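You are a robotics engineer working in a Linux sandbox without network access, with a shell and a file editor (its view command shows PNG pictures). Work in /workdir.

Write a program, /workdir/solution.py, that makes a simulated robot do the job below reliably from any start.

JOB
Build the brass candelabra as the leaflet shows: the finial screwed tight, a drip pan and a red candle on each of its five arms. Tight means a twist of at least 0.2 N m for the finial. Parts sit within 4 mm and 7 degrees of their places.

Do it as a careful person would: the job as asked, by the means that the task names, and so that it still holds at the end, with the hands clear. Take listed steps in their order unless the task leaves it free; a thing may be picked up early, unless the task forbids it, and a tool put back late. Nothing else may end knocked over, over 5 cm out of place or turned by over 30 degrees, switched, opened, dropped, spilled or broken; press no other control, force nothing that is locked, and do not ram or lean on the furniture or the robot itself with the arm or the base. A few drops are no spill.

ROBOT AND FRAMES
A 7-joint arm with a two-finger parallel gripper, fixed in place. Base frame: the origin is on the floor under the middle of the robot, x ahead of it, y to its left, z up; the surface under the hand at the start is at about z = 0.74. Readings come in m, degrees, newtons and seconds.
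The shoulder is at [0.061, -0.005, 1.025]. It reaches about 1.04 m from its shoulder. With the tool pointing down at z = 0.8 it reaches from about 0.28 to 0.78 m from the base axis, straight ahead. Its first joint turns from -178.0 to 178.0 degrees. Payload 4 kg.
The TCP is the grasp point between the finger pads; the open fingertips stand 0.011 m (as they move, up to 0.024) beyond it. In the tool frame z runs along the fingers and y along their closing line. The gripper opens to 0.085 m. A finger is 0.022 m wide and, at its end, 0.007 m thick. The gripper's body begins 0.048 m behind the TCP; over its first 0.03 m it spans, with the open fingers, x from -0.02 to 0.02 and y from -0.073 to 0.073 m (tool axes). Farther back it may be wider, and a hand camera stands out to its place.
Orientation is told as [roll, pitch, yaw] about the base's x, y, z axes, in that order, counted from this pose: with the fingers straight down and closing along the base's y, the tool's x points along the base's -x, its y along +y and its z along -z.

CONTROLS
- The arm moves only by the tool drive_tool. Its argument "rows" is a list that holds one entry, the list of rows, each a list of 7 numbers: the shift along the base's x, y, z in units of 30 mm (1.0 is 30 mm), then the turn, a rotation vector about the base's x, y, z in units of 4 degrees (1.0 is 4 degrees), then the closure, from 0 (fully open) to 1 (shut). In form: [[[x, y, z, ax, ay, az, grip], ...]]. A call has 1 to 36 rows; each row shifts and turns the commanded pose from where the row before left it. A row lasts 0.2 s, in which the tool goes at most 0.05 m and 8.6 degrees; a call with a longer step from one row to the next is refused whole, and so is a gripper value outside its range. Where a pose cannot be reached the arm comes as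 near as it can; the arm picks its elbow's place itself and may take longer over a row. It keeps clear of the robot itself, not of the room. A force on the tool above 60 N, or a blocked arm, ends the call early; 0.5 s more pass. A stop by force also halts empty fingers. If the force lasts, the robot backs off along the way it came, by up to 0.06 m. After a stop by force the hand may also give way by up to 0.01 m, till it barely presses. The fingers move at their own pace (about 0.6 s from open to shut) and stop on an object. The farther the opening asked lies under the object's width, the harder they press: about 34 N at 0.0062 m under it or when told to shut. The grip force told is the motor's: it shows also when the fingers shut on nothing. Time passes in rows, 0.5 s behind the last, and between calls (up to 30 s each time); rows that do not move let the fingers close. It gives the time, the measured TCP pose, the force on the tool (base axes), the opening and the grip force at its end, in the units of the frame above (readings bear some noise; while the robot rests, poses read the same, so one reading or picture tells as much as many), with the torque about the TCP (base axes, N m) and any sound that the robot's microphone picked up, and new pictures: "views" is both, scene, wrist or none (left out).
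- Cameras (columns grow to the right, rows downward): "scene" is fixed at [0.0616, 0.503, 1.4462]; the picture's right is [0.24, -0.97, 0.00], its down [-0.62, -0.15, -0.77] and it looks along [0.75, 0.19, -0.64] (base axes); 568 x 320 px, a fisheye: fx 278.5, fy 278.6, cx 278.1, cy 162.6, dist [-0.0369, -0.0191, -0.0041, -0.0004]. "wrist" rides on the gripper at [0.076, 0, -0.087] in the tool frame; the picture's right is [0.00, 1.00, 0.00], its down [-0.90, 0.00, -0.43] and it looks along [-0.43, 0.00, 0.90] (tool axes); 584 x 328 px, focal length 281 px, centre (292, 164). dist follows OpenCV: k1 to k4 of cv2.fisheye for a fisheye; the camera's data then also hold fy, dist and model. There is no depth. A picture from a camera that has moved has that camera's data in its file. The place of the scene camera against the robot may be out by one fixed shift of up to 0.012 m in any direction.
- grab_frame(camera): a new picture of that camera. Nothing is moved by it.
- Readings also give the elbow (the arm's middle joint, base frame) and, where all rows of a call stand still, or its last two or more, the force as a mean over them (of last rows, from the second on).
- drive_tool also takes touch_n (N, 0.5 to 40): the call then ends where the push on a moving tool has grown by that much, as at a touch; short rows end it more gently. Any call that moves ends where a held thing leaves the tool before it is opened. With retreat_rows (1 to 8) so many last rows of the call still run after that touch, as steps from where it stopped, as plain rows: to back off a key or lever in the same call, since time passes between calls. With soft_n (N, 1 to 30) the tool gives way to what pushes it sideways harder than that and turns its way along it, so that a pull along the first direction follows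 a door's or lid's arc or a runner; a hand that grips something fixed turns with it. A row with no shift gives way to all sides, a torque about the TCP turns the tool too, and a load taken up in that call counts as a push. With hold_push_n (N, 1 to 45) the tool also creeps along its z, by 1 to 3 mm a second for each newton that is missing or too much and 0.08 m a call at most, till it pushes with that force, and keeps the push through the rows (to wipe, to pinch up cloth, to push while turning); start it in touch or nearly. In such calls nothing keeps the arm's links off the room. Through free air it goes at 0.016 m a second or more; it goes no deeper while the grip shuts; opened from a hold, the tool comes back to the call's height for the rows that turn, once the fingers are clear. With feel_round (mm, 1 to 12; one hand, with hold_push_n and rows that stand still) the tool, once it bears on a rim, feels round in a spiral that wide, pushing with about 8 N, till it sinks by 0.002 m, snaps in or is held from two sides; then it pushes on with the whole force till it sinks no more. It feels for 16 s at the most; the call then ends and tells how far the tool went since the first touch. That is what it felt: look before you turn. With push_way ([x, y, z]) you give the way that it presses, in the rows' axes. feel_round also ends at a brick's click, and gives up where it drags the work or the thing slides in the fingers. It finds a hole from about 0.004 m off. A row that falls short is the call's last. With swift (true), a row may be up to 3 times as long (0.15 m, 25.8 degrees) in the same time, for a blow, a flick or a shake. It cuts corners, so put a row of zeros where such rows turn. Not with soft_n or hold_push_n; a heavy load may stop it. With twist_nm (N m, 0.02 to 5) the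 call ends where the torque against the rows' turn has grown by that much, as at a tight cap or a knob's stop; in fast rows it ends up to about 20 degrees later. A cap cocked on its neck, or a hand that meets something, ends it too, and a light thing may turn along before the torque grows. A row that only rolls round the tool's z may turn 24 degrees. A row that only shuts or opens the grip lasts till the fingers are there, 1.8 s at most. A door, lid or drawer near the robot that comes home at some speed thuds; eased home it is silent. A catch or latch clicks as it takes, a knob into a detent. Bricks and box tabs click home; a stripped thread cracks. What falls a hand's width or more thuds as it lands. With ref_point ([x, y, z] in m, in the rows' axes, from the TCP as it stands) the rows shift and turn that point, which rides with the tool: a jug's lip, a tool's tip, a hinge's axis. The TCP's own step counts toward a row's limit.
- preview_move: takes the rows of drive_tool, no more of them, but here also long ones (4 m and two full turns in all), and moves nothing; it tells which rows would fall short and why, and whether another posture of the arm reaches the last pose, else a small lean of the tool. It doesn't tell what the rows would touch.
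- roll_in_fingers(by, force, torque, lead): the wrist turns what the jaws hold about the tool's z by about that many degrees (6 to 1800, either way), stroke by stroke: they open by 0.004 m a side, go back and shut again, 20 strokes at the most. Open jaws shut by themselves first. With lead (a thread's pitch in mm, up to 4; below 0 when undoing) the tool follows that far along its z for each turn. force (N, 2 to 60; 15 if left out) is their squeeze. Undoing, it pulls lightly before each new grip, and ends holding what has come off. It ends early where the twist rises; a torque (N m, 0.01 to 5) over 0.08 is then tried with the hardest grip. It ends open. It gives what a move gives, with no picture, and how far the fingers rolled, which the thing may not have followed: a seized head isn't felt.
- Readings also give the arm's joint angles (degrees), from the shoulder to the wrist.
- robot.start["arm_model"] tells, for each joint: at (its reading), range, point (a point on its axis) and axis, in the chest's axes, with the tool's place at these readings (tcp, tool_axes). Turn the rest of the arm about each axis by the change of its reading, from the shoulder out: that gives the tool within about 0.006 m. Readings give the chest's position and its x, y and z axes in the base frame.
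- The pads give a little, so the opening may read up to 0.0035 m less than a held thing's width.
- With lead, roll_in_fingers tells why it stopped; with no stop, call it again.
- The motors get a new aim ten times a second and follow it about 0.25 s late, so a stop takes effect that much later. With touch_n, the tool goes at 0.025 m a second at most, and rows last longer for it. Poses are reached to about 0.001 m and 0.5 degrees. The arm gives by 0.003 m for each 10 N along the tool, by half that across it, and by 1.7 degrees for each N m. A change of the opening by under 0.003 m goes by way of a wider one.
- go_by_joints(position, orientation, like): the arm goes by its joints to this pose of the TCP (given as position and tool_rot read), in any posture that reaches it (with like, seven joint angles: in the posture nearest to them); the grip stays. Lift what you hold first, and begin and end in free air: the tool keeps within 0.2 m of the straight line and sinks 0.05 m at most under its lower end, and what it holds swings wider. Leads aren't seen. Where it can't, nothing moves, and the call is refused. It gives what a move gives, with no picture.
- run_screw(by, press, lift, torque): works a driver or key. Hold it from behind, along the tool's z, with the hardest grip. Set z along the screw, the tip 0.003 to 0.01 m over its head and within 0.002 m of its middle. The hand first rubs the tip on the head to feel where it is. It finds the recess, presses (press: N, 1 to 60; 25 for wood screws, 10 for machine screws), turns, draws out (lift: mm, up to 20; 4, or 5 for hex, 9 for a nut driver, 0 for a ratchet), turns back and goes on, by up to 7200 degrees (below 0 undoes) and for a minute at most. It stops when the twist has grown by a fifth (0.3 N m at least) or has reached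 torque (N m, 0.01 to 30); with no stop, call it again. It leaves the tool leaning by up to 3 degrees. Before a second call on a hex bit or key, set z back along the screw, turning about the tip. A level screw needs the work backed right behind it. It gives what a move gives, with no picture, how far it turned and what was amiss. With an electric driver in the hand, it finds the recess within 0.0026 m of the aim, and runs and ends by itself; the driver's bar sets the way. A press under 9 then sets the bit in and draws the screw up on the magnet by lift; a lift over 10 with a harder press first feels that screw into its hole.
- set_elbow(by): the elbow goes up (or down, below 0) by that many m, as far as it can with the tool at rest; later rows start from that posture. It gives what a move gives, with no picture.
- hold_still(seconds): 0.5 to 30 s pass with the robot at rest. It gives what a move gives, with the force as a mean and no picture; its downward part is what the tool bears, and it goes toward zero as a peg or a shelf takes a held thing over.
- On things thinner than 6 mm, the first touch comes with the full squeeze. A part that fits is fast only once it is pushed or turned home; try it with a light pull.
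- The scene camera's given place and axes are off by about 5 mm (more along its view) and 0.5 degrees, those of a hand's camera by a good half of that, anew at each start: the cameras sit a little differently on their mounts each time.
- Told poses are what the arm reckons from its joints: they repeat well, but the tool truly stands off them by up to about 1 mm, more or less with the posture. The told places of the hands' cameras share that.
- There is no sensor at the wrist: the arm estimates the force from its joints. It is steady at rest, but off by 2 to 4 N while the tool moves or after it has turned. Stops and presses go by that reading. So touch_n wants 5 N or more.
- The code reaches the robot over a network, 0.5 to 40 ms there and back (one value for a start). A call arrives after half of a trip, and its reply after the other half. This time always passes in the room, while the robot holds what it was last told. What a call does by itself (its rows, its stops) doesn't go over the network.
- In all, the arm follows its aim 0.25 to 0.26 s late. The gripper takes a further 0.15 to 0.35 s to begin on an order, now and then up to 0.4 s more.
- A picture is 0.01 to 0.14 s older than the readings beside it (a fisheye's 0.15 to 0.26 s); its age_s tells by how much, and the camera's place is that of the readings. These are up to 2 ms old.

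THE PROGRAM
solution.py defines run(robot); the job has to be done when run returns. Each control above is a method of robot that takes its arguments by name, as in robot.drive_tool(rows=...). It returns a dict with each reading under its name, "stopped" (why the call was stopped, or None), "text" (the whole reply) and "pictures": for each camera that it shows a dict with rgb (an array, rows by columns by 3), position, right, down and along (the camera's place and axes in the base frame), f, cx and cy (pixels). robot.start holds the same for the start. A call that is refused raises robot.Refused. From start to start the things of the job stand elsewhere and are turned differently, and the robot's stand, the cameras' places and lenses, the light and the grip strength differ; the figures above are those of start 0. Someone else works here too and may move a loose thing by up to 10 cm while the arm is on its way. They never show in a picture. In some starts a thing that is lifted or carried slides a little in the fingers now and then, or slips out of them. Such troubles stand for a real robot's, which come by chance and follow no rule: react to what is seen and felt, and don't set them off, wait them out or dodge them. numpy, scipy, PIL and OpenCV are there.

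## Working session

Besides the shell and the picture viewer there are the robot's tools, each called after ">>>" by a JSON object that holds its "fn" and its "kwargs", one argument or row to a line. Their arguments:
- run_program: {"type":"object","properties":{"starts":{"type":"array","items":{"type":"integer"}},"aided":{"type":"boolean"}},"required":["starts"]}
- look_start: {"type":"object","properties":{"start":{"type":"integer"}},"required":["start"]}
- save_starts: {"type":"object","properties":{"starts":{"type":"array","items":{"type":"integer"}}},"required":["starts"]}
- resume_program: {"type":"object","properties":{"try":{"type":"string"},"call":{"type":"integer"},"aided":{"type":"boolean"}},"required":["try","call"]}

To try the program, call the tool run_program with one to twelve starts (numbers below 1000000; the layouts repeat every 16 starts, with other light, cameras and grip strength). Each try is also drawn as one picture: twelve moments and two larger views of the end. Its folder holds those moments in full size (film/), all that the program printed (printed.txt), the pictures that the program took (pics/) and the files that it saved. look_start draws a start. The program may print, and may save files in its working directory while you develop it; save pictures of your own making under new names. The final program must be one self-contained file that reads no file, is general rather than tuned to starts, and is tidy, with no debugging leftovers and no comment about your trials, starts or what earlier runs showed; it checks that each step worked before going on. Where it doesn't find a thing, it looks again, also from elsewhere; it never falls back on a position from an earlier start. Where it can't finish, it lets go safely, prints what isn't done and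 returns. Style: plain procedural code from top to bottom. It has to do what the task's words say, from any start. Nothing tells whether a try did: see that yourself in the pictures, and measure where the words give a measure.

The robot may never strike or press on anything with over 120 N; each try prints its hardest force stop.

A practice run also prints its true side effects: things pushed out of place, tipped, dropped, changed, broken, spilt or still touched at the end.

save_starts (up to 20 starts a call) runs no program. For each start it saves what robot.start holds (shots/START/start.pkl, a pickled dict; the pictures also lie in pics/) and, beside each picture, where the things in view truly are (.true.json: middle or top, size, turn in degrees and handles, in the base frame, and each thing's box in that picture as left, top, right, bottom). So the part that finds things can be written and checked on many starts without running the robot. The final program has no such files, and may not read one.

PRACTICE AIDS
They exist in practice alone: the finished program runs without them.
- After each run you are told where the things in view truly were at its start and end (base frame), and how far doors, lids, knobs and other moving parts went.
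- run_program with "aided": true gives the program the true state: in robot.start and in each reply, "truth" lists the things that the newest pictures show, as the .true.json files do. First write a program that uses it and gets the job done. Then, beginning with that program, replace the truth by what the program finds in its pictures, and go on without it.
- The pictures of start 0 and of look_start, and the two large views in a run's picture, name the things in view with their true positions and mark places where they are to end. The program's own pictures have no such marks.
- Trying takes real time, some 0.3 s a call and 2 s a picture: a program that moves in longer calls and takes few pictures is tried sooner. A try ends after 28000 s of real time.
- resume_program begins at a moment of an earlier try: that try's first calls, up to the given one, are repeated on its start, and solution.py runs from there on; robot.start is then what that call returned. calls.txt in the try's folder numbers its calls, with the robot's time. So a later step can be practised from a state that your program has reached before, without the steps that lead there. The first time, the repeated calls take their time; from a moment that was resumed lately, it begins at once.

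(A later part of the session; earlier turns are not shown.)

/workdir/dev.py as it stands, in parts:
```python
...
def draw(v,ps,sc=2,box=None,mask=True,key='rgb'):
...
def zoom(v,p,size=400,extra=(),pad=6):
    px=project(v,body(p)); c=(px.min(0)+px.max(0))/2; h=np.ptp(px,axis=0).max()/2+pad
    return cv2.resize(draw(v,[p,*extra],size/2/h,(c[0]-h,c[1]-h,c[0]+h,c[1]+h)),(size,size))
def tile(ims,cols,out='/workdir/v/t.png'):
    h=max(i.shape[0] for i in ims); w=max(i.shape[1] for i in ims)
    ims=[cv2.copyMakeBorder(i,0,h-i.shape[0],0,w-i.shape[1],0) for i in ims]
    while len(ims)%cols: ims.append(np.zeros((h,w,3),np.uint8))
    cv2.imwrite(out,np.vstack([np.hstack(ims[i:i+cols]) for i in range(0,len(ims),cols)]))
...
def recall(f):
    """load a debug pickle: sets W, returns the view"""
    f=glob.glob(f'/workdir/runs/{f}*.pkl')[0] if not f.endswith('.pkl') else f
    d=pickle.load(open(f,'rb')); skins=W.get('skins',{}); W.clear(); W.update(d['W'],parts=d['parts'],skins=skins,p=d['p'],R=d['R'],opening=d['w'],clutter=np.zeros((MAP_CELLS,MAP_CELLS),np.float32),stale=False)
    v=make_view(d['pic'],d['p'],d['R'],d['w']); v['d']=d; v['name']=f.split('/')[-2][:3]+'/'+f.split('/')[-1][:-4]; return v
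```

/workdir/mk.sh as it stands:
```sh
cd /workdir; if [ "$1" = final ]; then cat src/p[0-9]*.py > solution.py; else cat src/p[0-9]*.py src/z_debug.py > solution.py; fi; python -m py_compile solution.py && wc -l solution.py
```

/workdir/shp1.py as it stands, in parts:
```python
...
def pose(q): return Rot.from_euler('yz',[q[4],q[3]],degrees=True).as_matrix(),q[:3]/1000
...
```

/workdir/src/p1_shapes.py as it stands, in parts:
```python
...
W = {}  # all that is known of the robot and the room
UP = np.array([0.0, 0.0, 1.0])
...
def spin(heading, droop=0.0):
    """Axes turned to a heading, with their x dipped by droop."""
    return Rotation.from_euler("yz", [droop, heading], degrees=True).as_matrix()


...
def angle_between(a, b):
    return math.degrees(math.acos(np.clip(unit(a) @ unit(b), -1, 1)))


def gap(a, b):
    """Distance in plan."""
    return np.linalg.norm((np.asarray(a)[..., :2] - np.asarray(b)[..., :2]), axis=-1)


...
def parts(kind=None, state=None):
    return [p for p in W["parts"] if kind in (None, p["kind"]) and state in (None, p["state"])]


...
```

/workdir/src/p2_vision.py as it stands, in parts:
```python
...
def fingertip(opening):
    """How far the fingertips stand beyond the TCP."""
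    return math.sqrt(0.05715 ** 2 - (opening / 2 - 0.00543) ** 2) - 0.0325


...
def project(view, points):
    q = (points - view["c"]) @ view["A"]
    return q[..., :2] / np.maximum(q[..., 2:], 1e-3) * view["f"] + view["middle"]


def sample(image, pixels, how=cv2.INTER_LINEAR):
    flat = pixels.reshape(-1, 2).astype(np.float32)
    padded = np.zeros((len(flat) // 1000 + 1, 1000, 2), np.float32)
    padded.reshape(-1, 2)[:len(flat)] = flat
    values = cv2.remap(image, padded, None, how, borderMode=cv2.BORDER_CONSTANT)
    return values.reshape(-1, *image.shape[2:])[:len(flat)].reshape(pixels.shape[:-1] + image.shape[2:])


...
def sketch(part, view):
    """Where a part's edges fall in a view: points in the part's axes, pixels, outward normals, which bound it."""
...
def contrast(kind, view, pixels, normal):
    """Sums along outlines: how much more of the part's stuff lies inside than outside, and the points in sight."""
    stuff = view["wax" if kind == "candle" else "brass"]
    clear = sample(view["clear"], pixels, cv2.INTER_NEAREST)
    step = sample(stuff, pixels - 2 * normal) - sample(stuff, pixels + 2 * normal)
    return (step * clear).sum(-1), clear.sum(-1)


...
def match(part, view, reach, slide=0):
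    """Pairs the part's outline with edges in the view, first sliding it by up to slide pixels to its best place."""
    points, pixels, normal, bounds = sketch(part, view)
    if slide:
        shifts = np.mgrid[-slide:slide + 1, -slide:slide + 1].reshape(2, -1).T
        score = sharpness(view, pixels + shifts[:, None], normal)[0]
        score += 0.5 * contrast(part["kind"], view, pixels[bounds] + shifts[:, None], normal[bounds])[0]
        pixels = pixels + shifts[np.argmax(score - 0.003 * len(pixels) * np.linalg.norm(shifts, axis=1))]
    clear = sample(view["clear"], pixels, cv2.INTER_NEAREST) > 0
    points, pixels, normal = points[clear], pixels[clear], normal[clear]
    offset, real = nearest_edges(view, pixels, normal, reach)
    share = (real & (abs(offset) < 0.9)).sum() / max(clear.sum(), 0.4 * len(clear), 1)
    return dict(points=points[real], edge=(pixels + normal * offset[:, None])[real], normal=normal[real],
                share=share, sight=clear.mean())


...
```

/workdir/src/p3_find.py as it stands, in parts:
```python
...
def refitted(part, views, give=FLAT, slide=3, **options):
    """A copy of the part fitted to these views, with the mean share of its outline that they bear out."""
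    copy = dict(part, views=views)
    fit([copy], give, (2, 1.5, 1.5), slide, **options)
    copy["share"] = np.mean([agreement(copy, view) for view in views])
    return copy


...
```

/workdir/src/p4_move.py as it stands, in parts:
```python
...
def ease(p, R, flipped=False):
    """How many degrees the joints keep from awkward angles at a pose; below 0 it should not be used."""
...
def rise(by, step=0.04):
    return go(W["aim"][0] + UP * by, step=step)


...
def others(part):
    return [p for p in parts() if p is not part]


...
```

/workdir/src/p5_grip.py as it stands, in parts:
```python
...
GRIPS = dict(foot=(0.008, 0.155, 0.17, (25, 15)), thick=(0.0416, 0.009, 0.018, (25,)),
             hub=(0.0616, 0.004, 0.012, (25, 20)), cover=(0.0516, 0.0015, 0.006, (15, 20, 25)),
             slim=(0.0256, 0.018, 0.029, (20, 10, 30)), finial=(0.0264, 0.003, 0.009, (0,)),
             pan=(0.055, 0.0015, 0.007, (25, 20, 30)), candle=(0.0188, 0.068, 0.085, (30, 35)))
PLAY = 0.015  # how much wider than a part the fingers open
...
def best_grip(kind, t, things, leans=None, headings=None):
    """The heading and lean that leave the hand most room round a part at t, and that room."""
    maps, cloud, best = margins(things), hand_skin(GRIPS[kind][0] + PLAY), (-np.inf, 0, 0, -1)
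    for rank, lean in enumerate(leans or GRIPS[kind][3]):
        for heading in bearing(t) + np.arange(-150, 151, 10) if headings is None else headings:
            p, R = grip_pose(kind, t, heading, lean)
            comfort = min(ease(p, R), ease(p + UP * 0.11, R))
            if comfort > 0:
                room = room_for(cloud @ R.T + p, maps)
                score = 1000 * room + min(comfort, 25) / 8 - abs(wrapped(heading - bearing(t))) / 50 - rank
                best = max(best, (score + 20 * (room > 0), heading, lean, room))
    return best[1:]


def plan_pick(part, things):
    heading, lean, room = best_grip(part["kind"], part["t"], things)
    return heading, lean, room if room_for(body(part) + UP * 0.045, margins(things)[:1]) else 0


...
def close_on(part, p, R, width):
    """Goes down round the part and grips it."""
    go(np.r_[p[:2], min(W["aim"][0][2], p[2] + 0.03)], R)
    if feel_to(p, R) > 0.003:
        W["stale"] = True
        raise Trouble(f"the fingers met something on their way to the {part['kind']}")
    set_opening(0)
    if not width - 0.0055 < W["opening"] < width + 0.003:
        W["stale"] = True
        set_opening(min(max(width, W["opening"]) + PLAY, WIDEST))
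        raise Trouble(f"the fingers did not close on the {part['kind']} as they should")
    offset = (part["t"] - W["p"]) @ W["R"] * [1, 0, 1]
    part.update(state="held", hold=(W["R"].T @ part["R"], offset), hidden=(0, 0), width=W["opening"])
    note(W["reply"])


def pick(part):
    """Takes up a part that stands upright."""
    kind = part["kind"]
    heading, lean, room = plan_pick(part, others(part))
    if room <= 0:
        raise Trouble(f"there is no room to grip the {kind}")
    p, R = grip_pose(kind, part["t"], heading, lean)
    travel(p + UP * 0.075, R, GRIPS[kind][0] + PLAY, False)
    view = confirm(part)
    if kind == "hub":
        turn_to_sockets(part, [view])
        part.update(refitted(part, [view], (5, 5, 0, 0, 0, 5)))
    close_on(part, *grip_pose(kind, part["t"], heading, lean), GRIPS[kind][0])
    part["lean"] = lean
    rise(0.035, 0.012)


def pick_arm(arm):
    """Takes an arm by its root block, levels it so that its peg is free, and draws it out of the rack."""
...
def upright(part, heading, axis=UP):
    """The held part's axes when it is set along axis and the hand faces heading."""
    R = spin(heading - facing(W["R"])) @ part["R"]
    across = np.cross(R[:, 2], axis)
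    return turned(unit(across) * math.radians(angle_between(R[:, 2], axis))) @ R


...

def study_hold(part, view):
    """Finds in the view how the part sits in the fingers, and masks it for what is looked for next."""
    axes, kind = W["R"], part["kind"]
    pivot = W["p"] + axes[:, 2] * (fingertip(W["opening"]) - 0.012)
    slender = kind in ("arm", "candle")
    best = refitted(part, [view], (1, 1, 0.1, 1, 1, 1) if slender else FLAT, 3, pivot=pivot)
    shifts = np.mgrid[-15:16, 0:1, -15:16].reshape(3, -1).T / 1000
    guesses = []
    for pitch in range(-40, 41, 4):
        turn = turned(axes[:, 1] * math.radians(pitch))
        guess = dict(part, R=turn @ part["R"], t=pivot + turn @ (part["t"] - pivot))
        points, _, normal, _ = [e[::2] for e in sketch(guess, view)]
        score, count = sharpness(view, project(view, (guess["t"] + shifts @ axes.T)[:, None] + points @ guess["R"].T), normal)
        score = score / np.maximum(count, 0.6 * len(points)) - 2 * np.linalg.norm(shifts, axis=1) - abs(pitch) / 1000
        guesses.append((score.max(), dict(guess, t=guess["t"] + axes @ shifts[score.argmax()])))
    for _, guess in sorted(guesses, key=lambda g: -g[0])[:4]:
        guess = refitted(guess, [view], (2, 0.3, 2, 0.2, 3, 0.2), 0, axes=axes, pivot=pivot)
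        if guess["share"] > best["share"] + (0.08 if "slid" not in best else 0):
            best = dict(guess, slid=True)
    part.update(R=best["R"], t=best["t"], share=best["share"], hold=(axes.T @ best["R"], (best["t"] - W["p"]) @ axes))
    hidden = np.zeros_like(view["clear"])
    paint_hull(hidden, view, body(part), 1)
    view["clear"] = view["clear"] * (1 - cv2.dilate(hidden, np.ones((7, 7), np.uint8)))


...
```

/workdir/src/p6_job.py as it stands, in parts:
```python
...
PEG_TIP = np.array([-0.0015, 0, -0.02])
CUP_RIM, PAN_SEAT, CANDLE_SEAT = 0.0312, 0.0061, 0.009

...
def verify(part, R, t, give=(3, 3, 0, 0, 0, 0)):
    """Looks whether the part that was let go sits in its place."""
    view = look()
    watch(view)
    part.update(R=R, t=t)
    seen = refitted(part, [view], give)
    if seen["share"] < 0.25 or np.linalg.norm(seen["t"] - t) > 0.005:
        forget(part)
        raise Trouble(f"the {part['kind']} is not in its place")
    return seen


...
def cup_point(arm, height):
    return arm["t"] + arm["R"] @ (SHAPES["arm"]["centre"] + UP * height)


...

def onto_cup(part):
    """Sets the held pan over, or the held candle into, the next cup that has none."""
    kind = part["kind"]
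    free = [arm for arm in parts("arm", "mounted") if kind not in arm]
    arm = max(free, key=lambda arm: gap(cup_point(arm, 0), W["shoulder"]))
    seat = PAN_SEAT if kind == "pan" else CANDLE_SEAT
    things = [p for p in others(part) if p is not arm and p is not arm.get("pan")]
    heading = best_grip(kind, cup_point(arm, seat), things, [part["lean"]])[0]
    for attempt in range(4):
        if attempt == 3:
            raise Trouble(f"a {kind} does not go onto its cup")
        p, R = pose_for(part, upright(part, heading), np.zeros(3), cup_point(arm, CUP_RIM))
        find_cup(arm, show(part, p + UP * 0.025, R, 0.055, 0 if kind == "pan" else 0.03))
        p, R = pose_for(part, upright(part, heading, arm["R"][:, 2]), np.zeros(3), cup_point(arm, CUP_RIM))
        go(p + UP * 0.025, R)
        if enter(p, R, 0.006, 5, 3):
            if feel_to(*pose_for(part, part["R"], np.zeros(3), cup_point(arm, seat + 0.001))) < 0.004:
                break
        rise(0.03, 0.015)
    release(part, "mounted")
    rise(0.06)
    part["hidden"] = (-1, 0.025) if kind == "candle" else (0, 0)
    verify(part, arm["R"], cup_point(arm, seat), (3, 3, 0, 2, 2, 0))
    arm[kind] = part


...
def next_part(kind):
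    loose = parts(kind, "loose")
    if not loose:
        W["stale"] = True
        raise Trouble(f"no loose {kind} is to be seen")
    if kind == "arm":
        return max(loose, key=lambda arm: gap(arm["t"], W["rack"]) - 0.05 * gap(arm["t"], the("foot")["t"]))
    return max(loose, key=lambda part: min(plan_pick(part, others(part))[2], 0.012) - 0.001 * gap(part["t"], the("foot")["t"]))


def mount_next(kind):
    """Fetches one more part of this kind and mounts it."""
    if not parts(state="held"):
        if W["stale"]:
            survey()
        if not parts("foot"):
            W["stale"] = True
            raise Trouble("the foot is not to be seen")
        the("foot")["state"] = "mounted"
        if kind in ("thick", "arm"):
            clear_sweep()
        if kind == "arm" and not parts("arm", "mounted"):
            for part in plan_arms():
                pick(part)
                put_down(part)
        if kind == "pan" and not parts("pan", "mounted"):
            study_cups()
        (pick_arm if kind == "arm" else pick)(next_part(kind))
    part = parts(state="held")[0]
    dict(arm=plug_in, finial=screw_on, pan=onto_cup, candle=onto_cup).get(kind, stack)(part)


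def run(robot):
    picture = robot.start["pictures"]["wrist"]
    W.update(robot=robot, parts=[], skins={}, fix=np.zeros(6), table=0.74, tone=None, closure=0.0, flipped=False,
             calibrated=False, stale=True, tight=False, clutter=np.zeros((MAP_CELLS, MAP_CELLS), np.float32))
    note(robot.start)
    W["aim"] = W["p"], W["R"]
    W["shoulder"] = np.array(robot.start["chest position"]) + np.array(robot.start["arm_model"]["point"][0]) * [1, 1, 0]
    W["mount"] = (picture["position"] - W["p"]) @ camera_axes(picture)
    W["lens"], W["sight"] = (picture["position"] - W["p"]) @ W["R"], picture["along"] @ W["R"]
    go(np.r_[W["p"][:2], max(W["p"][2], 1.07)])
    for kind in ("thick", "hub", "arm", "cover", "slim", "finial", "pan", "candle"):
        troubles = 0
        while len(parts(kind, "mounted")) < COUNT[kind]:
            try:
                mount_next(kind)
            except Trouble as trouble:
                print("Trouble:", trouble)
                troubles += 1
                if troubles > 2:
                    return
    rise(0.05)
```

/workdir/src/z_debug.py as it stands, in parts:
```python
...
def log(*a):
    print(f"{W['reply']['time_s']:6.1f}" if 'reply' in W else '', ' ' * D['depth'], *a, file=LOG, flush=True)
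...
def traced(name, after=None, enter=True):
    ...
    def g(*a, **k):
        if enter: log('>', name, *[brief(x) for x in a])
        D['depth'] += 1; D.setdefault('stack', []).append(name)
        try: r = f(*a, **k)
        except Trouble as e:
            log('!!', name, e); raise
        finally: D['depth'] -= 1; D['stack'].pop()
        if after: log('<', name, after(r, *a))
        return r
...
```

```bash
cd /workdir; grep -n "" runs/012_start0/log.txt | sed -n '/onto_cup candle/,$p' | cut -c1-220 | head -150
```

```text
345: 817.5   > onto_cup candle
346: 817.5     > travel [ 258.8  651.6 1003.9] h71/l30
347: 823.1     look 059_onto_cup_show call 377 q [ 61  35 -23  76  24  43 -20]
348: 823.1     < study_hold 0.96 err [-2.4 -7.2 -0.9] tilt 12.0/0 yaw 84.0/48.0 hold [-57.8   0.3  76.1] w 0.0168
349: 823.1    < find_cup 0.62 cup [307.6 698.8 884. ] err [-72.4  54.6  -0.2] tilt 0.4/0 yaw 87.9/16.0
350: 830.1     < settle miss [ 0.  -0.5  0.2] F [0.4, 1.1, -3.0]
351: 831.4     < feel_to miss [ 0.2 -0.2  3.6] F [-1.4, -0.4, 5.0]
352: 835.1        # 385 the tool went since the first touch: [0.0009, 0.001, -0.0189] | stopped in row 2: it sank and bears again, or is held from two sides; the commanded pose is now the measured one F [-1.2, -0.7, 4.2]
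353: 835.1    < enter True miss [  1.2   1.  -21.1] F [-1.2, -0.7, 4.2]
354: 835.9    < feel_to miss [ 0.5  0.7 -0.2] F [3.3, 3.2, 1.2]
355: 837.4       # 387 heard: thud, thud F [-0.1, 0.8, -2.6] w 0.0315
356: 839.0     look 060_onto_cup_verify call 389 q [ 59  35 -19  82  28  22 -22]
357: 839.0    < verify 0.75 [-1.3 -4.8  0. ] err [ 80.3  81.2 167.7] tilt 2.6/91 yaw 88.0/0.0
358: 839.0  > mount_next candle
359: 839.0   > pick candle
360: 839.0    > travel [521.8 427.  917.9] h-18/l30 0.0338 False
361: 844.4     look 061_pick_confirm call 392 q [ 68  44  22  75  16  54 -79]
362: 844.4    < confirm 0.79 err [-2.5 -0.1  0.2] tilt 0.0/0 yaw 0.0/-36.0
363: 847.1     < feel_to miss [ 0.  -0.2 -0.5] F [2.3, -0.5, -0.4]
364: 848.8    < close_on w 0.0171 miss [-0.1  0.2 -0.3] F [1.3, -0.3, -1.0]
365: 849.9   > onto_cup candle
366: 849.9     > travel [ 363.8  573.2 1004.2] h59/l30
367: 854.8     look 062_onto_cup_show call 399 q [ 54  30 -14  83  14  38 -14]
368: 854.8     < study_hold 0.90 err [-3.4 -7.   1.2] tilt 11.7/1 yaw 78.1/42.0 hold [-55.6   0.2  74.1] w 0.0171
369: 854.8    < find_cup 0.66 cup [420.4 610.4 885.3] err [-0.6 -0.8  0.7] tilt 0.5/0 yaw 16.6/16.0
370: 857.2     < settle miss [ 0.1 -0.2 -0.3] F [1.3, -0.3, -1.9]
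371: 858.3     < feel_to miss [0.7 0.2 3.9] F [-1.0, -1.6, 5.7]
372: 862.7        # 403 the tool went since the first touch: [0.0005, 0.001, -0.0181] | stopped in row 2: it sank and bears again, or is held from two sides; the commanded pose is now the measured one F [0.5, -0.7, 2.9] 
373: 862.7    < enter True miss [  1.4   1.1 -20. ] F [0.5, -0.7, 2.9]
374: 863.4    < feel_to miss [0.8 0.8 0.5] F [1.3, 1.2, 1.5]
375: 864.9       # 405 heard: thud, thud F [0.4, 0.2, -2.1] w 0.0325
376: 866.7     look 063_onto_cup_verify call 407 q [ 53  30 -10  89  18  18 -15]
377: 866.7    < verify 0.84 [ 0.2 -2.6 -0. ] err [  4.4  73.  169.1] tilt 1.3/91 yaw 16.6/160.0
378: 866.7  > mount_next candle
379: 866.7   > pick candle
380: 866.7    > travel [559.2 399.  917.9] h-12/l30 0.0338 False
381: 871.2     look 064_pick_confirm call 410 q [ 66  43  28  78  10  46 -65]
382: 871.2    < confirm 0.69 err [-1.6  0.3  0.2] tilt 0.0/0 yaw -0.0/-36.0
383: 873.9     < feel_to miss [-0.1 -0.2 -0.2] F [0.9, 0.5, 1.6]
384: 875.4    < close_on w 0.0168 miss [-0.1 -0.2 -0.1] F [0.2, 0.7, 1.5]
385: 876.5   > onto_cup candle
386: 876.5     > travel [ 177.2  549.7 1004.6] h108/l30
387: 882.9     look 065_onto_cup_show call 417 q [ 44  26 -35  94  -4  40  38]
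388: 882.9     < study_hold 0.75 err [ 1.9 -7.6 -3.2] tilt 12.1/1 yaw 120.3/84.0 hold [-58.9  -0.8  77.6] w 0.0168
389: 882.9    < find_cup 0.53 cup [185.2 616.4 882.8] err [-0.6 -0.6  0.2] tilt 0.9/0 yaw 160.9/160.0
390: 886.4     < settle miss [-0.   0.1  0. ] F [1.0, -0.5, 1.0]
391: 887.7     < feel_to miss [-0.1  0.3  2.5] F [-1.4, 1.4, 1.9]
392: 893.9        # 422 the tool went since the first touch: [-0.002, 0.0012, -0.0185] | stopped in row 2: it sank and bears again, or is held from two sides; the commanded pose is now the measured one F [-1.0, -0.7, 0.2
393: 893.9    < enter True miss [ -2.1   1.3 -22.1] F [-1.0, -0.7, 0.2]
394: 894.6    < feel_to miss [-0.7  0.7 -0.9] F [-2.4, 1.7, -0.2]
395: 896.1       # 424 heard: thud, thud F [-0.2, 1.0, -0.3] w 0.0315
396: 897.7     look 066_onto_cup_verify call 426 q [ 37  32 -43  93  -8  27  46]
397: 897.7    < verify 0.79 [ 1.5 -0.4  0. ] err [-41.3   1.5 166.6] tilt 1.5/91 yaw 160.9/0.0
398: 897.7  > mount_next candle
399: 897.7   > pick candle
400: 897.7    > travel [597.4 372.1 917.9] h-16/l30 0.0338 False
401: 904.1     look 067_pick_confirm call 429 q [ 69  49  45  75 -10  48 -52]
402: 904.1    < confirm 0.76 err [ 186.6 -165.4   54.2] tilt 0.0/91 yaw -0.0/160.0
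403: 906.8     < feel_to miss [0.1 0.8 0. ] F [-0.7, -0.3, 2.9]
404: 908.5    < close_on w 0.0171 miss [0.1 0.8 0. ] F [-0.8, -0.4, 2.3]
405: 909.6   > onto_cup candle
406: 909.6     > travel [ 348.9  410.4 1007.4] h97/l30
407: 915.8     look 068_onto_cup_show call 436 q [ 24  19 -21 101 -24  46  68]
408: 915.8     < study_hold 0.99 err [ -68.2 -118.7  214.1] tilt 0.4/91 yaw 112.4/160.0 hold [-43.5   0.1  89.3] w 0.0171
409: 915.8    < find_cup 0.55 cup [370.2 474.2 888.3] err [-0.7  0.8  2.8] tilt 1.7/0 yaw -56.3/-56.0
410: 920.5     < settle miss [ 0.1 -0.1  0.1] F [-0.9, 0.1, -1.6]
411: 921.9     < feel_to miss [ 0.2 -0.1 -0.9] F [-0.1, -2.1, 1.5]
412: 921.9    < enter True miss [ 0.2 -0.1 -6.9] F [-0.1, -2.1, 1.5]
413: 923.0    < feel_to miss [ 0.2 -0.4  0.7] F [3.1, 1.5, 0.4]
414: 926.3     look 069_onto_cup_verify call 445 q [ 32  24 -18  89 -18  50  59]
415: 926.3    < verify 0.89 [ 1.   1.7 -0. ] err [-45.4 -59.8 172.1] tilt 1.3/91 yaw -56.3/160.0
416: 926.3  > mount_next candle
417: 926.3   > pick candle
418: 926.3    > travel [639.5 337.8 917.9] h71/l30 0.0338 False
419: 930.1     look 070_pick_confirm call 448 q [ 15  43  -9  75 -23  45  64]
420: 930.1    < confirm 0.56 err [ 225.9 -192.8   54.2] tilt 0.0/91 yaw 0.0/160.0
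421: 932.8     < feel_to miss [-0.4  0.8  0.2] F [-0.4, 0.4, 0.2]
422: 934.3    < close_on w 0.0171 miss [-0.4  0.8  0.1] F [-0.9, 0.3, -0.4]
423: 935.4   > onto_cup candle
424: 935.4     > travel [ 220.   411.6 1006.1] h111/l30
425: 940.1     look 071_onto_cup_show call 455 q [ 24  13 -32 111 -26  44  73]
426: 940.1     < study_hold 0.99 err [ 50.9 -51.9 210.8] tilt 0.5/91 yaw 40.0/-13.0 hold [-45.7   0.1  90.3] w 0.0171
427: 940.1    < find_cup 0.68 cup [227.1 478.5 886. ] err [0.1 0.7 1.4] tilt 0.6/0 yaw -127.7/-128.0
428: 942.6     < settle miss [ 0.2 -0.1  0.3] F [-1.1, 1.0, -0.1]
429: 943.9     < feel_to miss [ 0.2  0.1 -0.1] F [1.8, -2.1, -0.9]
430: 943.9    < enter True miss [ 0.2  0.1 -6.1] F [1.8, -2.1, -0.9]
431: 945.0    < feel_to miss [-0.1  0.4  0.4] F [-0.6, 1.6, 0.2]
432: 948.3     look 072_onto_cup_verify call 462 q [ 33  19 -29  98 -19  48  62]
433: 948.3    < verify 0.81 [-1.8  4.  -0. ] err [ 58.9   9.8 169.7] tilt 4.1/91 yaw -127.8/-13.0
434: 949.3  end; real 1989 cpu 46
```

```bash
cd /workdir; cat > t8.py <<'E'
from dev import *
for run in ('012_start0','012_start11'):
    for f in sorted(glob.glob(f'runs/{run}/*_verify.pkl')):
        v=recall('/workdir/'+f)
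        # the part just released = mounted part nearest to the tool in plan, highest
        cand=[p for p in parts(state='mounted') if p['kind'] not in('foot','arm')]
        p=min(cand,key=lambda p: gap(p['t'],W['p'])-0.3*p['t'][2])
        give=(3,3,0,2,2,0) if p['kind'] in('pan','candle') else (3,3,0,0,0,0)
        s=refitted(p,[v],give)
        _,px,n,b=sketch(s,v); c,k=contrast(p['kind'],v,px[b],n[b])
        stuff=v['wax' if p['kind']=='candle' else 'brass']
        ins=sample(stuff,px[b]-2*n[b]); cl=sample(v['clear'],px[b],cv2.INTER_NEAREST)
        print(v['name'],p['kind'],'share %.2f contrast %.2f inside %.2f sight %.2f'%(s['share'],c/max(k,1),(ins*cl).sum()/max(k,1),k/b.sum()),(s['t']-p['t'])*1000)
E
python t8.py; grep -h 'study_hold' runs/012_start*/log.txt | cut -c1-150
```

```text
012/010_stack_verify thick share 0.78 contrast -0.00 inside 0.90 sight 1.00 [-0.72  0.06 -0.  ]
012/013_stack_verify hub share 0.54 contrast -0.00 inside 0.99 sight 1.00 [ 0.   0.8 -0. ]
012/033_stack_verify cover share 0.73 contrast 0.18 inside 0.89 sight 1.00 [-0.09 -0.35 -0.  ]
012/036_stack_verify slim share 0.79 contrast -0.05 inside 0.85 sight 1.00 [-0.22 -0.   -0.  ]
012/039_screw_on_verify finial share 0.30 contrast 0.34 inside 0.49 sight 1.00 [ 1.35 -0.2   0.  ]
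012/045_onto_cup_verify pan share 0.79 contrast 0.41 inside 0.80 sight 1.00 [ 0.01 -0.1  -0.  ]
012/048_onto_cup_verify pan share 0.85 contrast 0.43 inside 0.73 sight 1.00 [ 0.    0.28 -0.  ]
012/051_onto_cup_verify pan share 0.75 contrast 0.34 inside 0.77 sight 1.00 [ 0.57  0.47 -0.  ]
012/054_onto_cup_verify pan share 0.69 contrast 0.38 inside 0.65 sight 1.00 [-1.33  0.76 -0.  ]
012/057_onto_cup_verify pan share 0.85 contrast 0.42 inside 0.70 sight 1.00 [-0.78  0.85 -0.  ]
012/060_onto_cup_verify candle share 0.63 contrast 0.00 inside 0.00 sight 1.00 [ 0.33 -0.71 -0.  ]
012/063_onto_cup_verify pan share 0.65 contrast 0.54 inside 0.84 sight 1.00 [ 0.35  0.43 -0.  ]
012/066_onto_cup_verify pan share 0.86 contrast 0.51 inside 0.80 sight 0.94 [-0.67  0.87 -0.  ]
012/069_onto_cup_verify candle share 0.88 contrast 0.10 inside 0.11 sight 1.00 [ 0.15  2.09 -0.  ]
012/072_onto_cup_verify candle share 0.78 contrast 0.11 inside 0.11 sight 1.00 [-1.97  3.5   0.  ]
012/012_stack_verify thick share 0.70 contrast -0.02 inside 0.88 sight 1.00 [-0.28  0.25 -0.  ]
012/015_stack_verify hub share 0.67 contrast 0.02 inside 0.98 sight 1.00 [ 0.18  0.29 -0.  ]
012/041_stack_verify cover share 0.49 contrast 0.15 inside 0.91 sight 1.00 [-0.81 -0.95  0.  ]
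012/044_stack_verify slim share 0.81 contrast 0.06 inside 0.81 sight 1.00 [0.31 1.27 0.  ]
012/047_screw_on_verify finial share 0.59 contrast 0.16 inside 0.41 sight 1.00 [ 2.57  0.69 -0.  ]
012/053_onto_cup_verify pan share 0.70 contrast 0.39 inside 0.79 sight 1.00 [ 0.39  0.45 -0.  ]
012/056_onto_cup_verify pan share 0.61 contrast 0.44 inside 0.77 sight 1.00 [-0.64  0.44 -0.  ]
012/059_onto_cup_verify pan share 0.75 contrast 0.42 inside 0.73 sight 1.00 [ 0.21  0.31 -0.  ]
012/062_onto_cup_verify pan share 0.66 contrast 0.43 inside 0.74 sight 1.00 [-1.25  0.71 -0.  ]
012/065_onto_cup_verify pan share 0.68 contrast 0.35 inside 0.65 sight 1.00 [-1.25  0.69 -0.  ]
012/068_onto_cup_verify candle share 0.85 contrast 0.26 inside 0.26 sight 1.00 [ 0.44  0.43 -0.  ]
012/071_onto_cup_verify candle share 0.80 contrast 0.12 inside 0.12 sight 1.00 [ 0.16  1.76 -0.  ]
012/074_onto_cup_verify candle share 0.67 contrast 0.39 inside 0.39 sight 1.00 [ 1.81 -0.81 -0.  ]
012/079_onto_cup_verify pan share 0.86 contrast 0.44 inside 0.63 sight 0.98 [-1.42  2.94 -0.  ]
012/082_onto_cup_verify candle share 0.73 contrast 0.18 inside 0.18 sight 1.00 [-1.66  0.33 -0.  ]
  65.2     < study_hold 0.89 err [ 0.3  0.3 -0.3] tilt 0.2/0 yaw -86.2/-135.0 hold [-7.5 -0.1 34.4] w 0.0388
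  99.0     < study_hold 0.86 err [-0.2  0.2  0.2] tilt 0.1/0 yaw -95.0/-167.0 hold [-7.1 -0.1 25.6] w 0.0616
 163.2     < study_hold 0.88 err [  81.3 -112.9  171.7] tilt 0.8/4 yaw 49.2/46.0 hold [-15.5   0.   22.2] w 0.0119
 211.5     < study_hold 0.86 err [ 0.  -0.9  0.1] tilt 0.4/0 yaw 49.6/50.0 hold [-16.1   0.1  21.5] w 0.0119
 251.1     < study_hold 0.89 err [ 0.1 -0.5  0.2] tilt 1.8/1 yaw 50.7/51.0 hold [-16.    0.2  21.4] w 0.0119
 291.8     < study_hold 0.84 err [-0.5 -1.3  0.6] tilt 2.0/2 yaw 50.8/51.0 hold [-15.7   0.1  21.4] w 0.0119
 335.8     < study_hold 0.87 err [-1. -1.  1.] tilt 2.3/2 yaw 49.0/49.0 hold [-15.7   0.2  22.3] w 0.0119
 391.9     < study_hold 0.77 err [0.4 0.2 0.6] tilt 0.2/0 yaw -105.5/-135.0 hold [-3.2 -0.1 24.5] w 0.0479
 415.4     < study_hold 0.84 err [-0.4  0.8  0.6] tilt 0.1/0 yaw -27.3/-66.0 hold [-10.2  -0.2  43.6] w 0.0255
 445.4     < study_hold 0.74 no truth hold [-0.5 -0.2 27.6] w 0.0262
 688.4     < study_hold 0.86 err [-0.4 -0.5  0.3] tilt 0.0/0 yaw -134.6/158.0 hold [-6.8 -0.1 23.5] w 0.056
 715.4     < study_hold 0.93 err [ 0.1 -0.4 -0.2] tilt 0.3/0 yaw -13.1/-74.0 hold [-7.3 -0.  23.8] w 0.0553
 739.9     < study_hold 0.90 err [-0.7 -0.4 -0.1] tilt 0.2/0 yaw -20.9/-62.0 hold [-7.6 -0.  23.4] w 0.0532
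 763.9     < study_hold 0.93 err [ 0.2 -0.4  0.2] tilt 0.1/0 yaw 7.2/-56.0 hold [-7.3 -0.  23.4] w 0.056
 795.2     < study_hold 0.96 err [-116.9  -41.8   52.4] tilt 0.2/0 yaw 174.8/-56.0 hold [-7.2 -0.1 24. ] w 0.0549
 823.1     < study_hold 0.96 err [-2.4 -7.2 -0.9] tilt 12.0/0 yaw 84.0/48.0 hold [-57.8   0.3  76.1] w 0.0168
 854.8     < study_hold 0.90 err [-3.4 -7.   1.2] tilt 11.7/1 yaw 78.1/42.0 hold [-55.6   0.2  74.1] w 0.0171
 882.9     < study_hold 0.75 err [ 1.9 -7.6 -3.2] tilt 12.1/1 yaw 120.3/84.0 hold [-58.9  -0.8  77.6] w 0.0168
 915.8     < study_hold 0.99 err [ -68.2 -118.7  214.1] tilt 0.4/91 yaw 112.4/160.0 hold [-43.5   0.1  89.3] w 0.0171
 940.1     < study_hold 0.99 err [ 50.9 -51.9 210.8] tilt 0.5/91 yaw 40.0/-13.0 hold [-45.7   0.1  90.3] w 0.0171
  78.9     < study_hold 0.89 err [0.3 0.2 0.3] tilt 0.2/0 yaw -58.8/-115.0 hold [-8.4  0.1 34. ] w 0.0418
 115.2     < study_hold 0.84 err [-0.7 -0.1 -0. ] tilt 0.1/0 yaw -95.2/-167.0 hold [-6.8 -0.1 25.4] w 0.0611
 157.1     < study_hold 0.90 err [144.7 -41.4 170.5] tilt 0.1/4 yaw 48.8/48.0 hold [-15.5   0.2  22.8] w 0.0121
 196.4     < study_hold 0.85 err [-0.6 -0.8  1.2] tilt 0.9/1 yaw 49.2/49.0 hold [-15.7   0.3  22.4] w 0.0121
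 234.9     < study_hold 0.88 err [-1.2 -1.   1.1] tilt 1.6/2 yaw 48.7/49.0 hold [-15.6   0.2  22.1] w 0.0121
 284.1     < study_hold 0.89 err [-1.4 -1.1  1. ] tilt 2.2/2 yaw 48.7/49.0 hold [-15.7   0.2  22.1] w 0.0121
 323.8     < study_hold 0.85 err [-1.7 -0.8  1.2] tilt 1.9/2 yaw 49.5/49.0 hold [-15.5   0.2  22.3] w 0.0121
 428.9     < study_hold 0.86 err [-0.5 -0.  -0.8] tilt 4.0/0 yaw -108.6/-145.0 hold [-4.   0.  24.9] w 0.0505
 459.4     < study_hold 0.73 err [-0.   0.4 -0.4] tilt 0.1/0 yaw 60.8/26.0 hold [-14.8   0.1  43. ] w 0.0257
 489.1     < study_hold 0.74 no truth hold [-1.3  0.  27. ] w 0.0267
 729.1     < study_hold 0.80 err [-0.6 -0.2 -0.6] tilt 0.2/0 yaw -66.0/-102.0 hold [-7.8 -0.  23.2] w 0.0555
 755.6     < study_hold 0.86 err [-0.4 -0.3  0.1] tilt 0.6/0 yaw -56.8/-105.0 hold [-8.   0.1 23.4] w 0.0533
 785.2     < study_hold 0.84 err [-0.1 -0.1 -0.3] tilt 0.3/0 yaw -21.1/-76.0 hold [-7.4  0.2 23.9] w 0.0561
 812.4     < study_hold 0.91 err [ -19.7 -186.9   52.2] tilt 2.5/0 yaw 5.8/-105.0 hold [-8.2  0.1 23.4] w 0.0536
 837.4     < study_hold 0.92 err [-0.6  0.2 -0.3] tilt 0.1/0 yaw 23.7/-22.0 hold [-7.9  0.1 23.4] w 0.0555
 870.5     < study_hold 0.97 err [0.  0.8 2.1] tilt 1.1/1 yaw 97.1/58.0 hold [-39.5  -0.6  84.9] w 0.0167
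 892.6     < study_hold 0.85 err [-0.5 -0.7 -0.4] tilt 0.8/1 yaw -26.4/-66.0 hold [-41.3   0.8  85.8] w 0.017
 923.2     < study_hold 0.90 err [-0.9 -0.8 -0.2] tilt 1.0/0 yaw 92.5/53.0 hold [-41.4  -0.1  85.7] w 0.0167
 949.2     < study_hold 0.99 err [ -44.5 -206.7   47.5] tilt 11.8/0 yaw 137.1/-66.0 hold [-56.3   0.1  72.4] w 0.017
 981.4     < study_hold 1.00 err [ -50.8 -196.1   28.3] tilt 1.5/0 yaw 136.3/-66.0 hold [-62.6  -0.3  88.7] w 0.017
 989.9     < study_hold 1.00 err [ -48.4 -198.9   44.7] tilt 0.5/0 yaw 136.6/-66.0 hold [-62.3  -0.3  89. ] w 0.017
1018.2     < study_hold 1.00 err [-134.8 -144.6   39.7] tilt 0.3/0 yaw 16.2/53.0 hold [-44.6   0.2  90.8] w 0.017
```

```bash
cd /workdir; cat > t9.py <<'E'
from dev import *
ims=[]
for n in ('012_start0/059','012_start0/068','012_start0/069','012_start11/067','012_start11/071','012_start11/076'):
    v=recall(n); box=(192,60,392,328)
    a=draw(v,[],1.5,box,mask=False); b=draw(v,[],1.5,box,mask=False,key='wax'); ims.append(np.vstack([a,b]))
    logs = np.log(cv2.GaussianBlur(v['rgb'], (0, 0), 0.7) + 6)
    print(n,W['tone'])
tile(ims,6)
E
python t9.py
```

```text
012_start0/059 [-0.12  0.17  4.96]
012_start0/068 [-0.12  0.17  4.96]
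012_start0/069 [-0.12  0.17  4.96]
012_start11/067 [-0.08  0.2   4.88]
012_start11/071 [-0.08  0.2   4.88]
012_start11/076 [-0.08  0.2   4.88]
```

View /workdir/v/t.png

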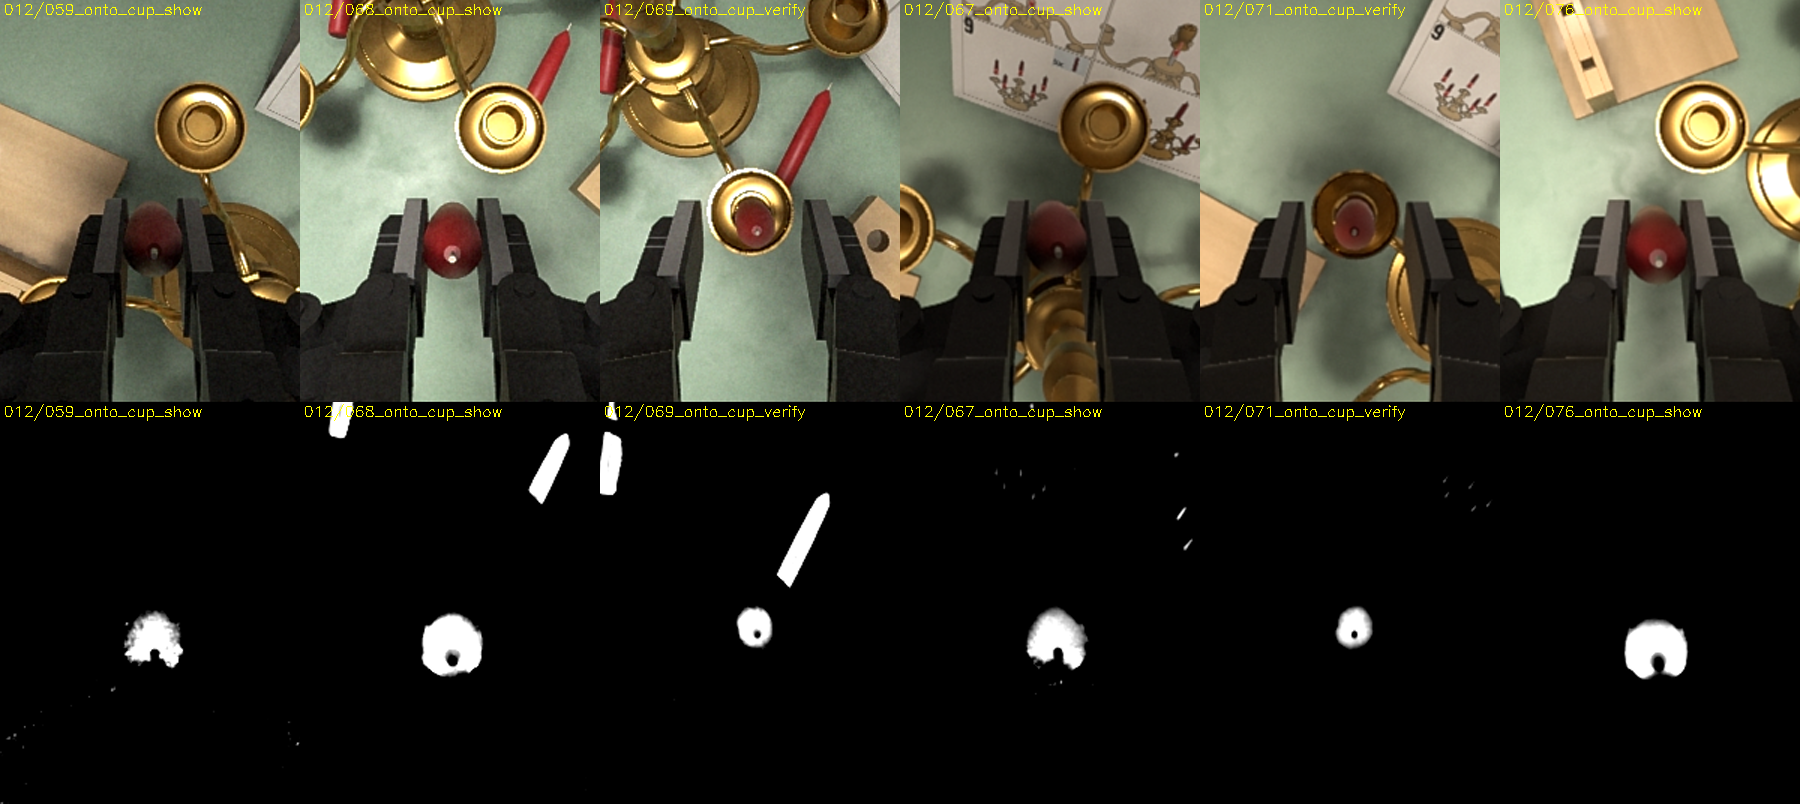

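```bash
cd /workdir; python - <<'E'
import re
def sub(f,a,b,c=1):
    s=open(f).read(); assert a in s,(f,a); open(f,'w').write(s.replace(a,b,c))
g='src/p5_grip.py'; j='src/p6_job.py'
sub(g,"candle=(0.0188, 0.068, 0.085, (30, 35)))","candle=(0.0188, 0.062, 0.076, (5, 10, 15, 20, 25)))")
sub(g,"comfort = min(ease(p, R), ease(p + UP * 0.11, R))","comfort = min(ease(p, R), ease(p + UP * (0.13 if kind == \"candle\" else 0.11), R))")
sub(g,"""def plan_pick(part, things):
    heading, lean, room = best_grip(part["kind"], part["t"], things)""","""def plan_pick(part, things, leans=None):
    heading, lean, room = best_grip(part["kind"], part["t"], things, leans)""")
sub(g,'''def pick(part):
    """Takes up a part that stands upright."""
    kind = part["kind"]
    heading, lean, room = plan_pick(part, others(part))''','''def pick(part, leans=None):
    """Takes up a part that stands upright."""
    kind = part["kind"]
    heading, lean, room = plan_pick(part, others(part), leans)''')
sub(g,"width - 0.0055 <","width - 0.007 <")
sub(g,"""        if guess["share"] > best["share"] + (0.08 if "slid" not in best else 0):
            best = dict(guess, slid=True)""","""        if support(guess, view) > support(best, view) + (0.12 if "slid" not in best else 0):
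            best = dict(guess, slid=True)""")
sub(g,'''def study_hold(part, view):''','''def support(part, view):
    """How much of the part's outline the view bears out, as against the whole length of it in the expected pose."""
    m = match(part, view, 1.5)
    return m["share"] * min(1.0, m["count"] / part["count"])


def study_hold(part, view):''')
sub(g,"""    best = refitted(part, [view], (1, 1, 0.1""","""    part["count"] = match(part, view, 1.5)["count"]
    best = refitted(part, [view], (1, 1, 0.1""")
sub('src/p2_vision.py',"share=share, sight=clear.mean())","share=share, sight=clear.mean(), count=max(clear.sum(), 1))")
sub(j,"0.0061, 0.009","0.0061, 0.0112")
sub(j,"""    if seen["share"] < 0.25 or np.linalg.norm(seen["t"] - t) > 0.005:""","""    least = 0.45 if part["kind"] == "pan" else 0.25
    waxen = sample(view["wax"], project(view, t + R @ np.array([(0.005, 0, 0.1), (-0.005, 0, 0.1), (0, 0.005, 0.1), (0, -0.005, 0.1)]).T.T if False else t + np.array([(0.005, 0, 0.1), (-0.005, 0, 0.1), (0, 0.005, 0.1), (0, -0.005, 0.1)]) @ R.T)).mean() > 0.3
    if seen["share"] < least or np.linalg.norm(seen["t"] - t) > 0.005 or part["kind"] == "candle" and not waxen:""")
s=open(j).read()
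s=re.sub(r"    waxen = sample.*\n","    head = np.array([spin(a) @ (0.005, 0, 0.1) for a in range(0, 360, 45)]) @ R.T + t\n    waxen = sample(view[\"wax\"], project(view, head)).mean() > 0.3\n",s)
open(j,'w').write(s)
sub(j,'''def onto_cup(part):
    """Sets the held pan over, or the held candle into, the next cup that has none."""
    kind = part["kind"]
    free = [arm for arm in parts("arm", "mounted") if kind not in arm]
    arm = max(free, key=lambda arm: gap(cup_point(arm, 0), W["shoulder"]))
    seat = PAN_SEAT if kind == "pan" else CANDLE_SEAT
    things = [p for p in others(part) if p is not arm and p is not arm.get("pan")]
    heading = best_grip(kind, cup_point(arm, seat), things, [part["lean"]])[0]
''','''def next_cup(kind):
    """The farthest arm that still lacks a part of this kind."""
    free = [arm for arm in parts("arm", "mounted") if kind not in arm]
    return max(free, key=lambda arm: gap(cup_point(arm, 0), W["shoulder"]))


def grip_at_cup(kind, lean):
    """The heading of the hand at the next cup, and the room that it has there."""
    arm = next_cup(kind)
    things = [p for p in parts() if p["state"] != "held" and p is not arm and p is not arm.get("pan")]
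    return best_grip(kind, cup_point(arm, PAN_SEAT if kind == "pan" else CANDLE_SEAT), things, [lean])[::2]


def onto_cup(part):
    """Sets the held pan over, or the held candle into, the next cup that has none."""
    kind = part["kind"]
    arm, seat = next_cup(kind), PAN_SEAT if kind == "pan" else CANDLE_SEAT
    heading = grip_at_cup(kind, part["lean"])[0]
''')
sub(j,"""        (pick_arm if kind == "arm" else pick)(next_part(kind))""","""        if kind == "arm":
            pick_arm(next_part(kind))
        elif kind in ("pan", "candle"):
            pick(next_part(kind), [lean for lean in GRIPS[kind][3] if grip_at_cup(kind, lean)[1] > 0])
        else:
            pick(next_part(kind))""")
sub(j,"""                if troubles > 2:
                    return
    rise(0.05)""","""                if troubles > 3:
                    if kind not in ("pan", "candle") or parts(state="held"):
                        return
                    break
    rise(0.05)""")
sub('src/z_debug.py',"log('!!', name, e); raise","log('!!', name, e, 'w', W['opening']); raise")
E
cat > t8.py <<'E'
from dev import *
for run in ('012_start0','012_start11'):
    for f in sorted(glob.glob(f'runs/{run}/*_show.pkl')):
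        v=recall('/workdir/'+f); p=parts(state='held')[0]; t0=p['t'].copy(); R0=p['R'].copy()
        study_hold(p,v)
        print(v['name'],p['kind'],'%.2f'%p['share'],(p['t']-t0)*1000,'%.1f'%angle_between(p['R'][:,2],R0[:,2]))
E
python t8.py; sh mk.sh
```

```text
012/009_stack_show thick 0.89 [0.15 0.49 0.  ] 0.0
012/012_stack_show hub 0.86 [-0.25 -0.17  0.  ] 0.0
012/017_plug_in_show arm 0.88 [ 0.06  0.01 -0.01] 0.7
012/020_plug_in_show arm 0.86 [-0.01 -0.18 -0.01] 0.5
012/023_plug_in_show arm 0.89 [-0.24 -0.59 -0.02] 0.8
012/026_plug_in_show arm 0.84 [-0.09 -0.3  -0.02] 0.6
012/029_plug_in_show arm 0.87 [ 0.15 -0.16  0.  ] 0.2
012/032_stack_show cover 0.77 [ 0.29  1.06 -0.  ] 0.0
012/035_stack_show slim 0.84 [-0.31 -0.19  0.  ] 0.0
012/038_screw_on_show finial 0.74 [-0.49 -0.76 -0.  ] 0.0
012/044_onto_cup_show pan 0.86 [-0.04  0.26  0.  ] 0.0
012/047_onto_cup_show pan 0.93 [0.04 0.25 0.  ] 0.0
012/050_onto_cup_show pan 0.90 [-0.02 -0.01  0.  ] 0.0
012/053_onto_cup_show pan 0.93 [-0.11  0.24  0.  ] 0.0
012/056_onto_cup_show pan 0.96 [-0.09 -0.11  0.  ] 0.0
012/059_onto_cup_show candle 0.86 [0.17 2.01 0.  ] 0.7
012/062_onto_cup_show candle 0.90 [ -8.4  -14.84   2.36] 12.0
012/065_onto_cup_show candle 0.75 [  4.97 -17.57  -2.  ] 12.0
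012/068_onto_cup_show candle 0.90 [-0.03  1.42 -0.  ] 0.2
012/071_onto_cup_show candle 0.89 [0.08 0.82 0.01] 0.7
012/011_stack_show thick 0.89 [-0.02 -0.32  0.  ] 0.0
012/014_stack_show hub 0.84 [-0.08  0.04  0.  ] 0.0
012/017_plug_in_show arm 0.90 [ 0.46  0.16 -0.  ] 0.1
012/020_plug_in_show arm 0.85 [0.63 0.31 0.02] 0.4
012/023_plug_in_show arm 0.88 [0.52 0.25 0.  ] 0.2
012/026_plug_in_show arm 0.89 [ 0.3   0.06 -0.  ] 0.0
012/029_plug_in_show arm 0.85 [0.58 0.31 0.  ] 0.3
012/040_stack_show cover 0.77 [ 0.01 -0.14  0.  ] 0.0
012/043_stack_show slim 0.73 [ 0.01 -0.11  0.  ] 0.0
012/046_screw_on_show finial 0.74 [-0.55 -1.43  0.  ] 0.0
012/052_onto_cup_show pan 0.80 [-0.2  -0.33  0.  ] 0.0
012/055_onto_cup_show pan 0.77 [ 0.07 -0.11  0.  ] 0.0
012/058_onto_cup_show pan 0.84 [0.21 0.06 0.  ] 0.0
012/061_onto_cup_show pan 0.79 [ 0.29 -0.17  0.  ] 0.0
012/064_onto_cup_show pan 0.92 [ 0.19 -0.16  0.  ] 0.0
012/067_onto_cup_show candle 0.97 [0.4  2.34 2.43] 0.8
012/070_onto_cup_show candle 0.85 [ 1.23  1.42 -0.  ] 0.6
012/073_onto_cup_show candle 0.90 [ 0.43  1.98 -0.01] 0.7
012/076_onto_cup_show candle 0.99 [  8.   -16.01   3.36] 11.9
012/077_onto_cup_show candle 1.00 [ -2.99   5.53 -16.31] 1.4
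012/078_onto_cup_show candle 1.00 [-0.16  0.39  0.01] 0.2
012/081_onto_cup_show candle 0.91 [0.14 0.74 0.  ] 0.3
1445 solution.py
```

```bash
cd /workdir; cat > t8.py <<'E'
from dev import *
ims=[]
for n in ('012_start0/059','012_start0/062','012_start0/065','012_start11/067','012_start11/076'):
    v=recall(n); p=parts(state='held')[0]; t0=p['t'].copy(); R0=p['R'].copy()
    pivot = W["p"] + W['R'][:, 2] * (fingertip(W["opening"]) - 0.012)
    b=refitted(p,[v],(1,1,0.1,1,1,1),3,pivot=pivot); m=match(b,v,1.5); cl=v['clear'].copy()
    study_hold(p,v); v['clear']=cl
    print(v['name'],'nominal %.2f'%b['share'],m['count'],'%.2f'%p['share'],match(p,v,1.5)['count'])
    ims+=[zoom(v,b,300),zoom(v,p,300)]
tile(ims[::2]+ims[1::2],5)
E
python t8.py
```

```text
012/059_onto_cup_show nominal 0.86 107 0.86 107
012/062_onto_cup_show nominal 0.54 112 0.90 146
012/065_onto_cup_show nominal 0.66 95 0.75 144
012/067_onto_cup_show nominal 0.37 108 0.97 148
012/076_onto_cup_show nominal 0.63 115 0.99 148
```

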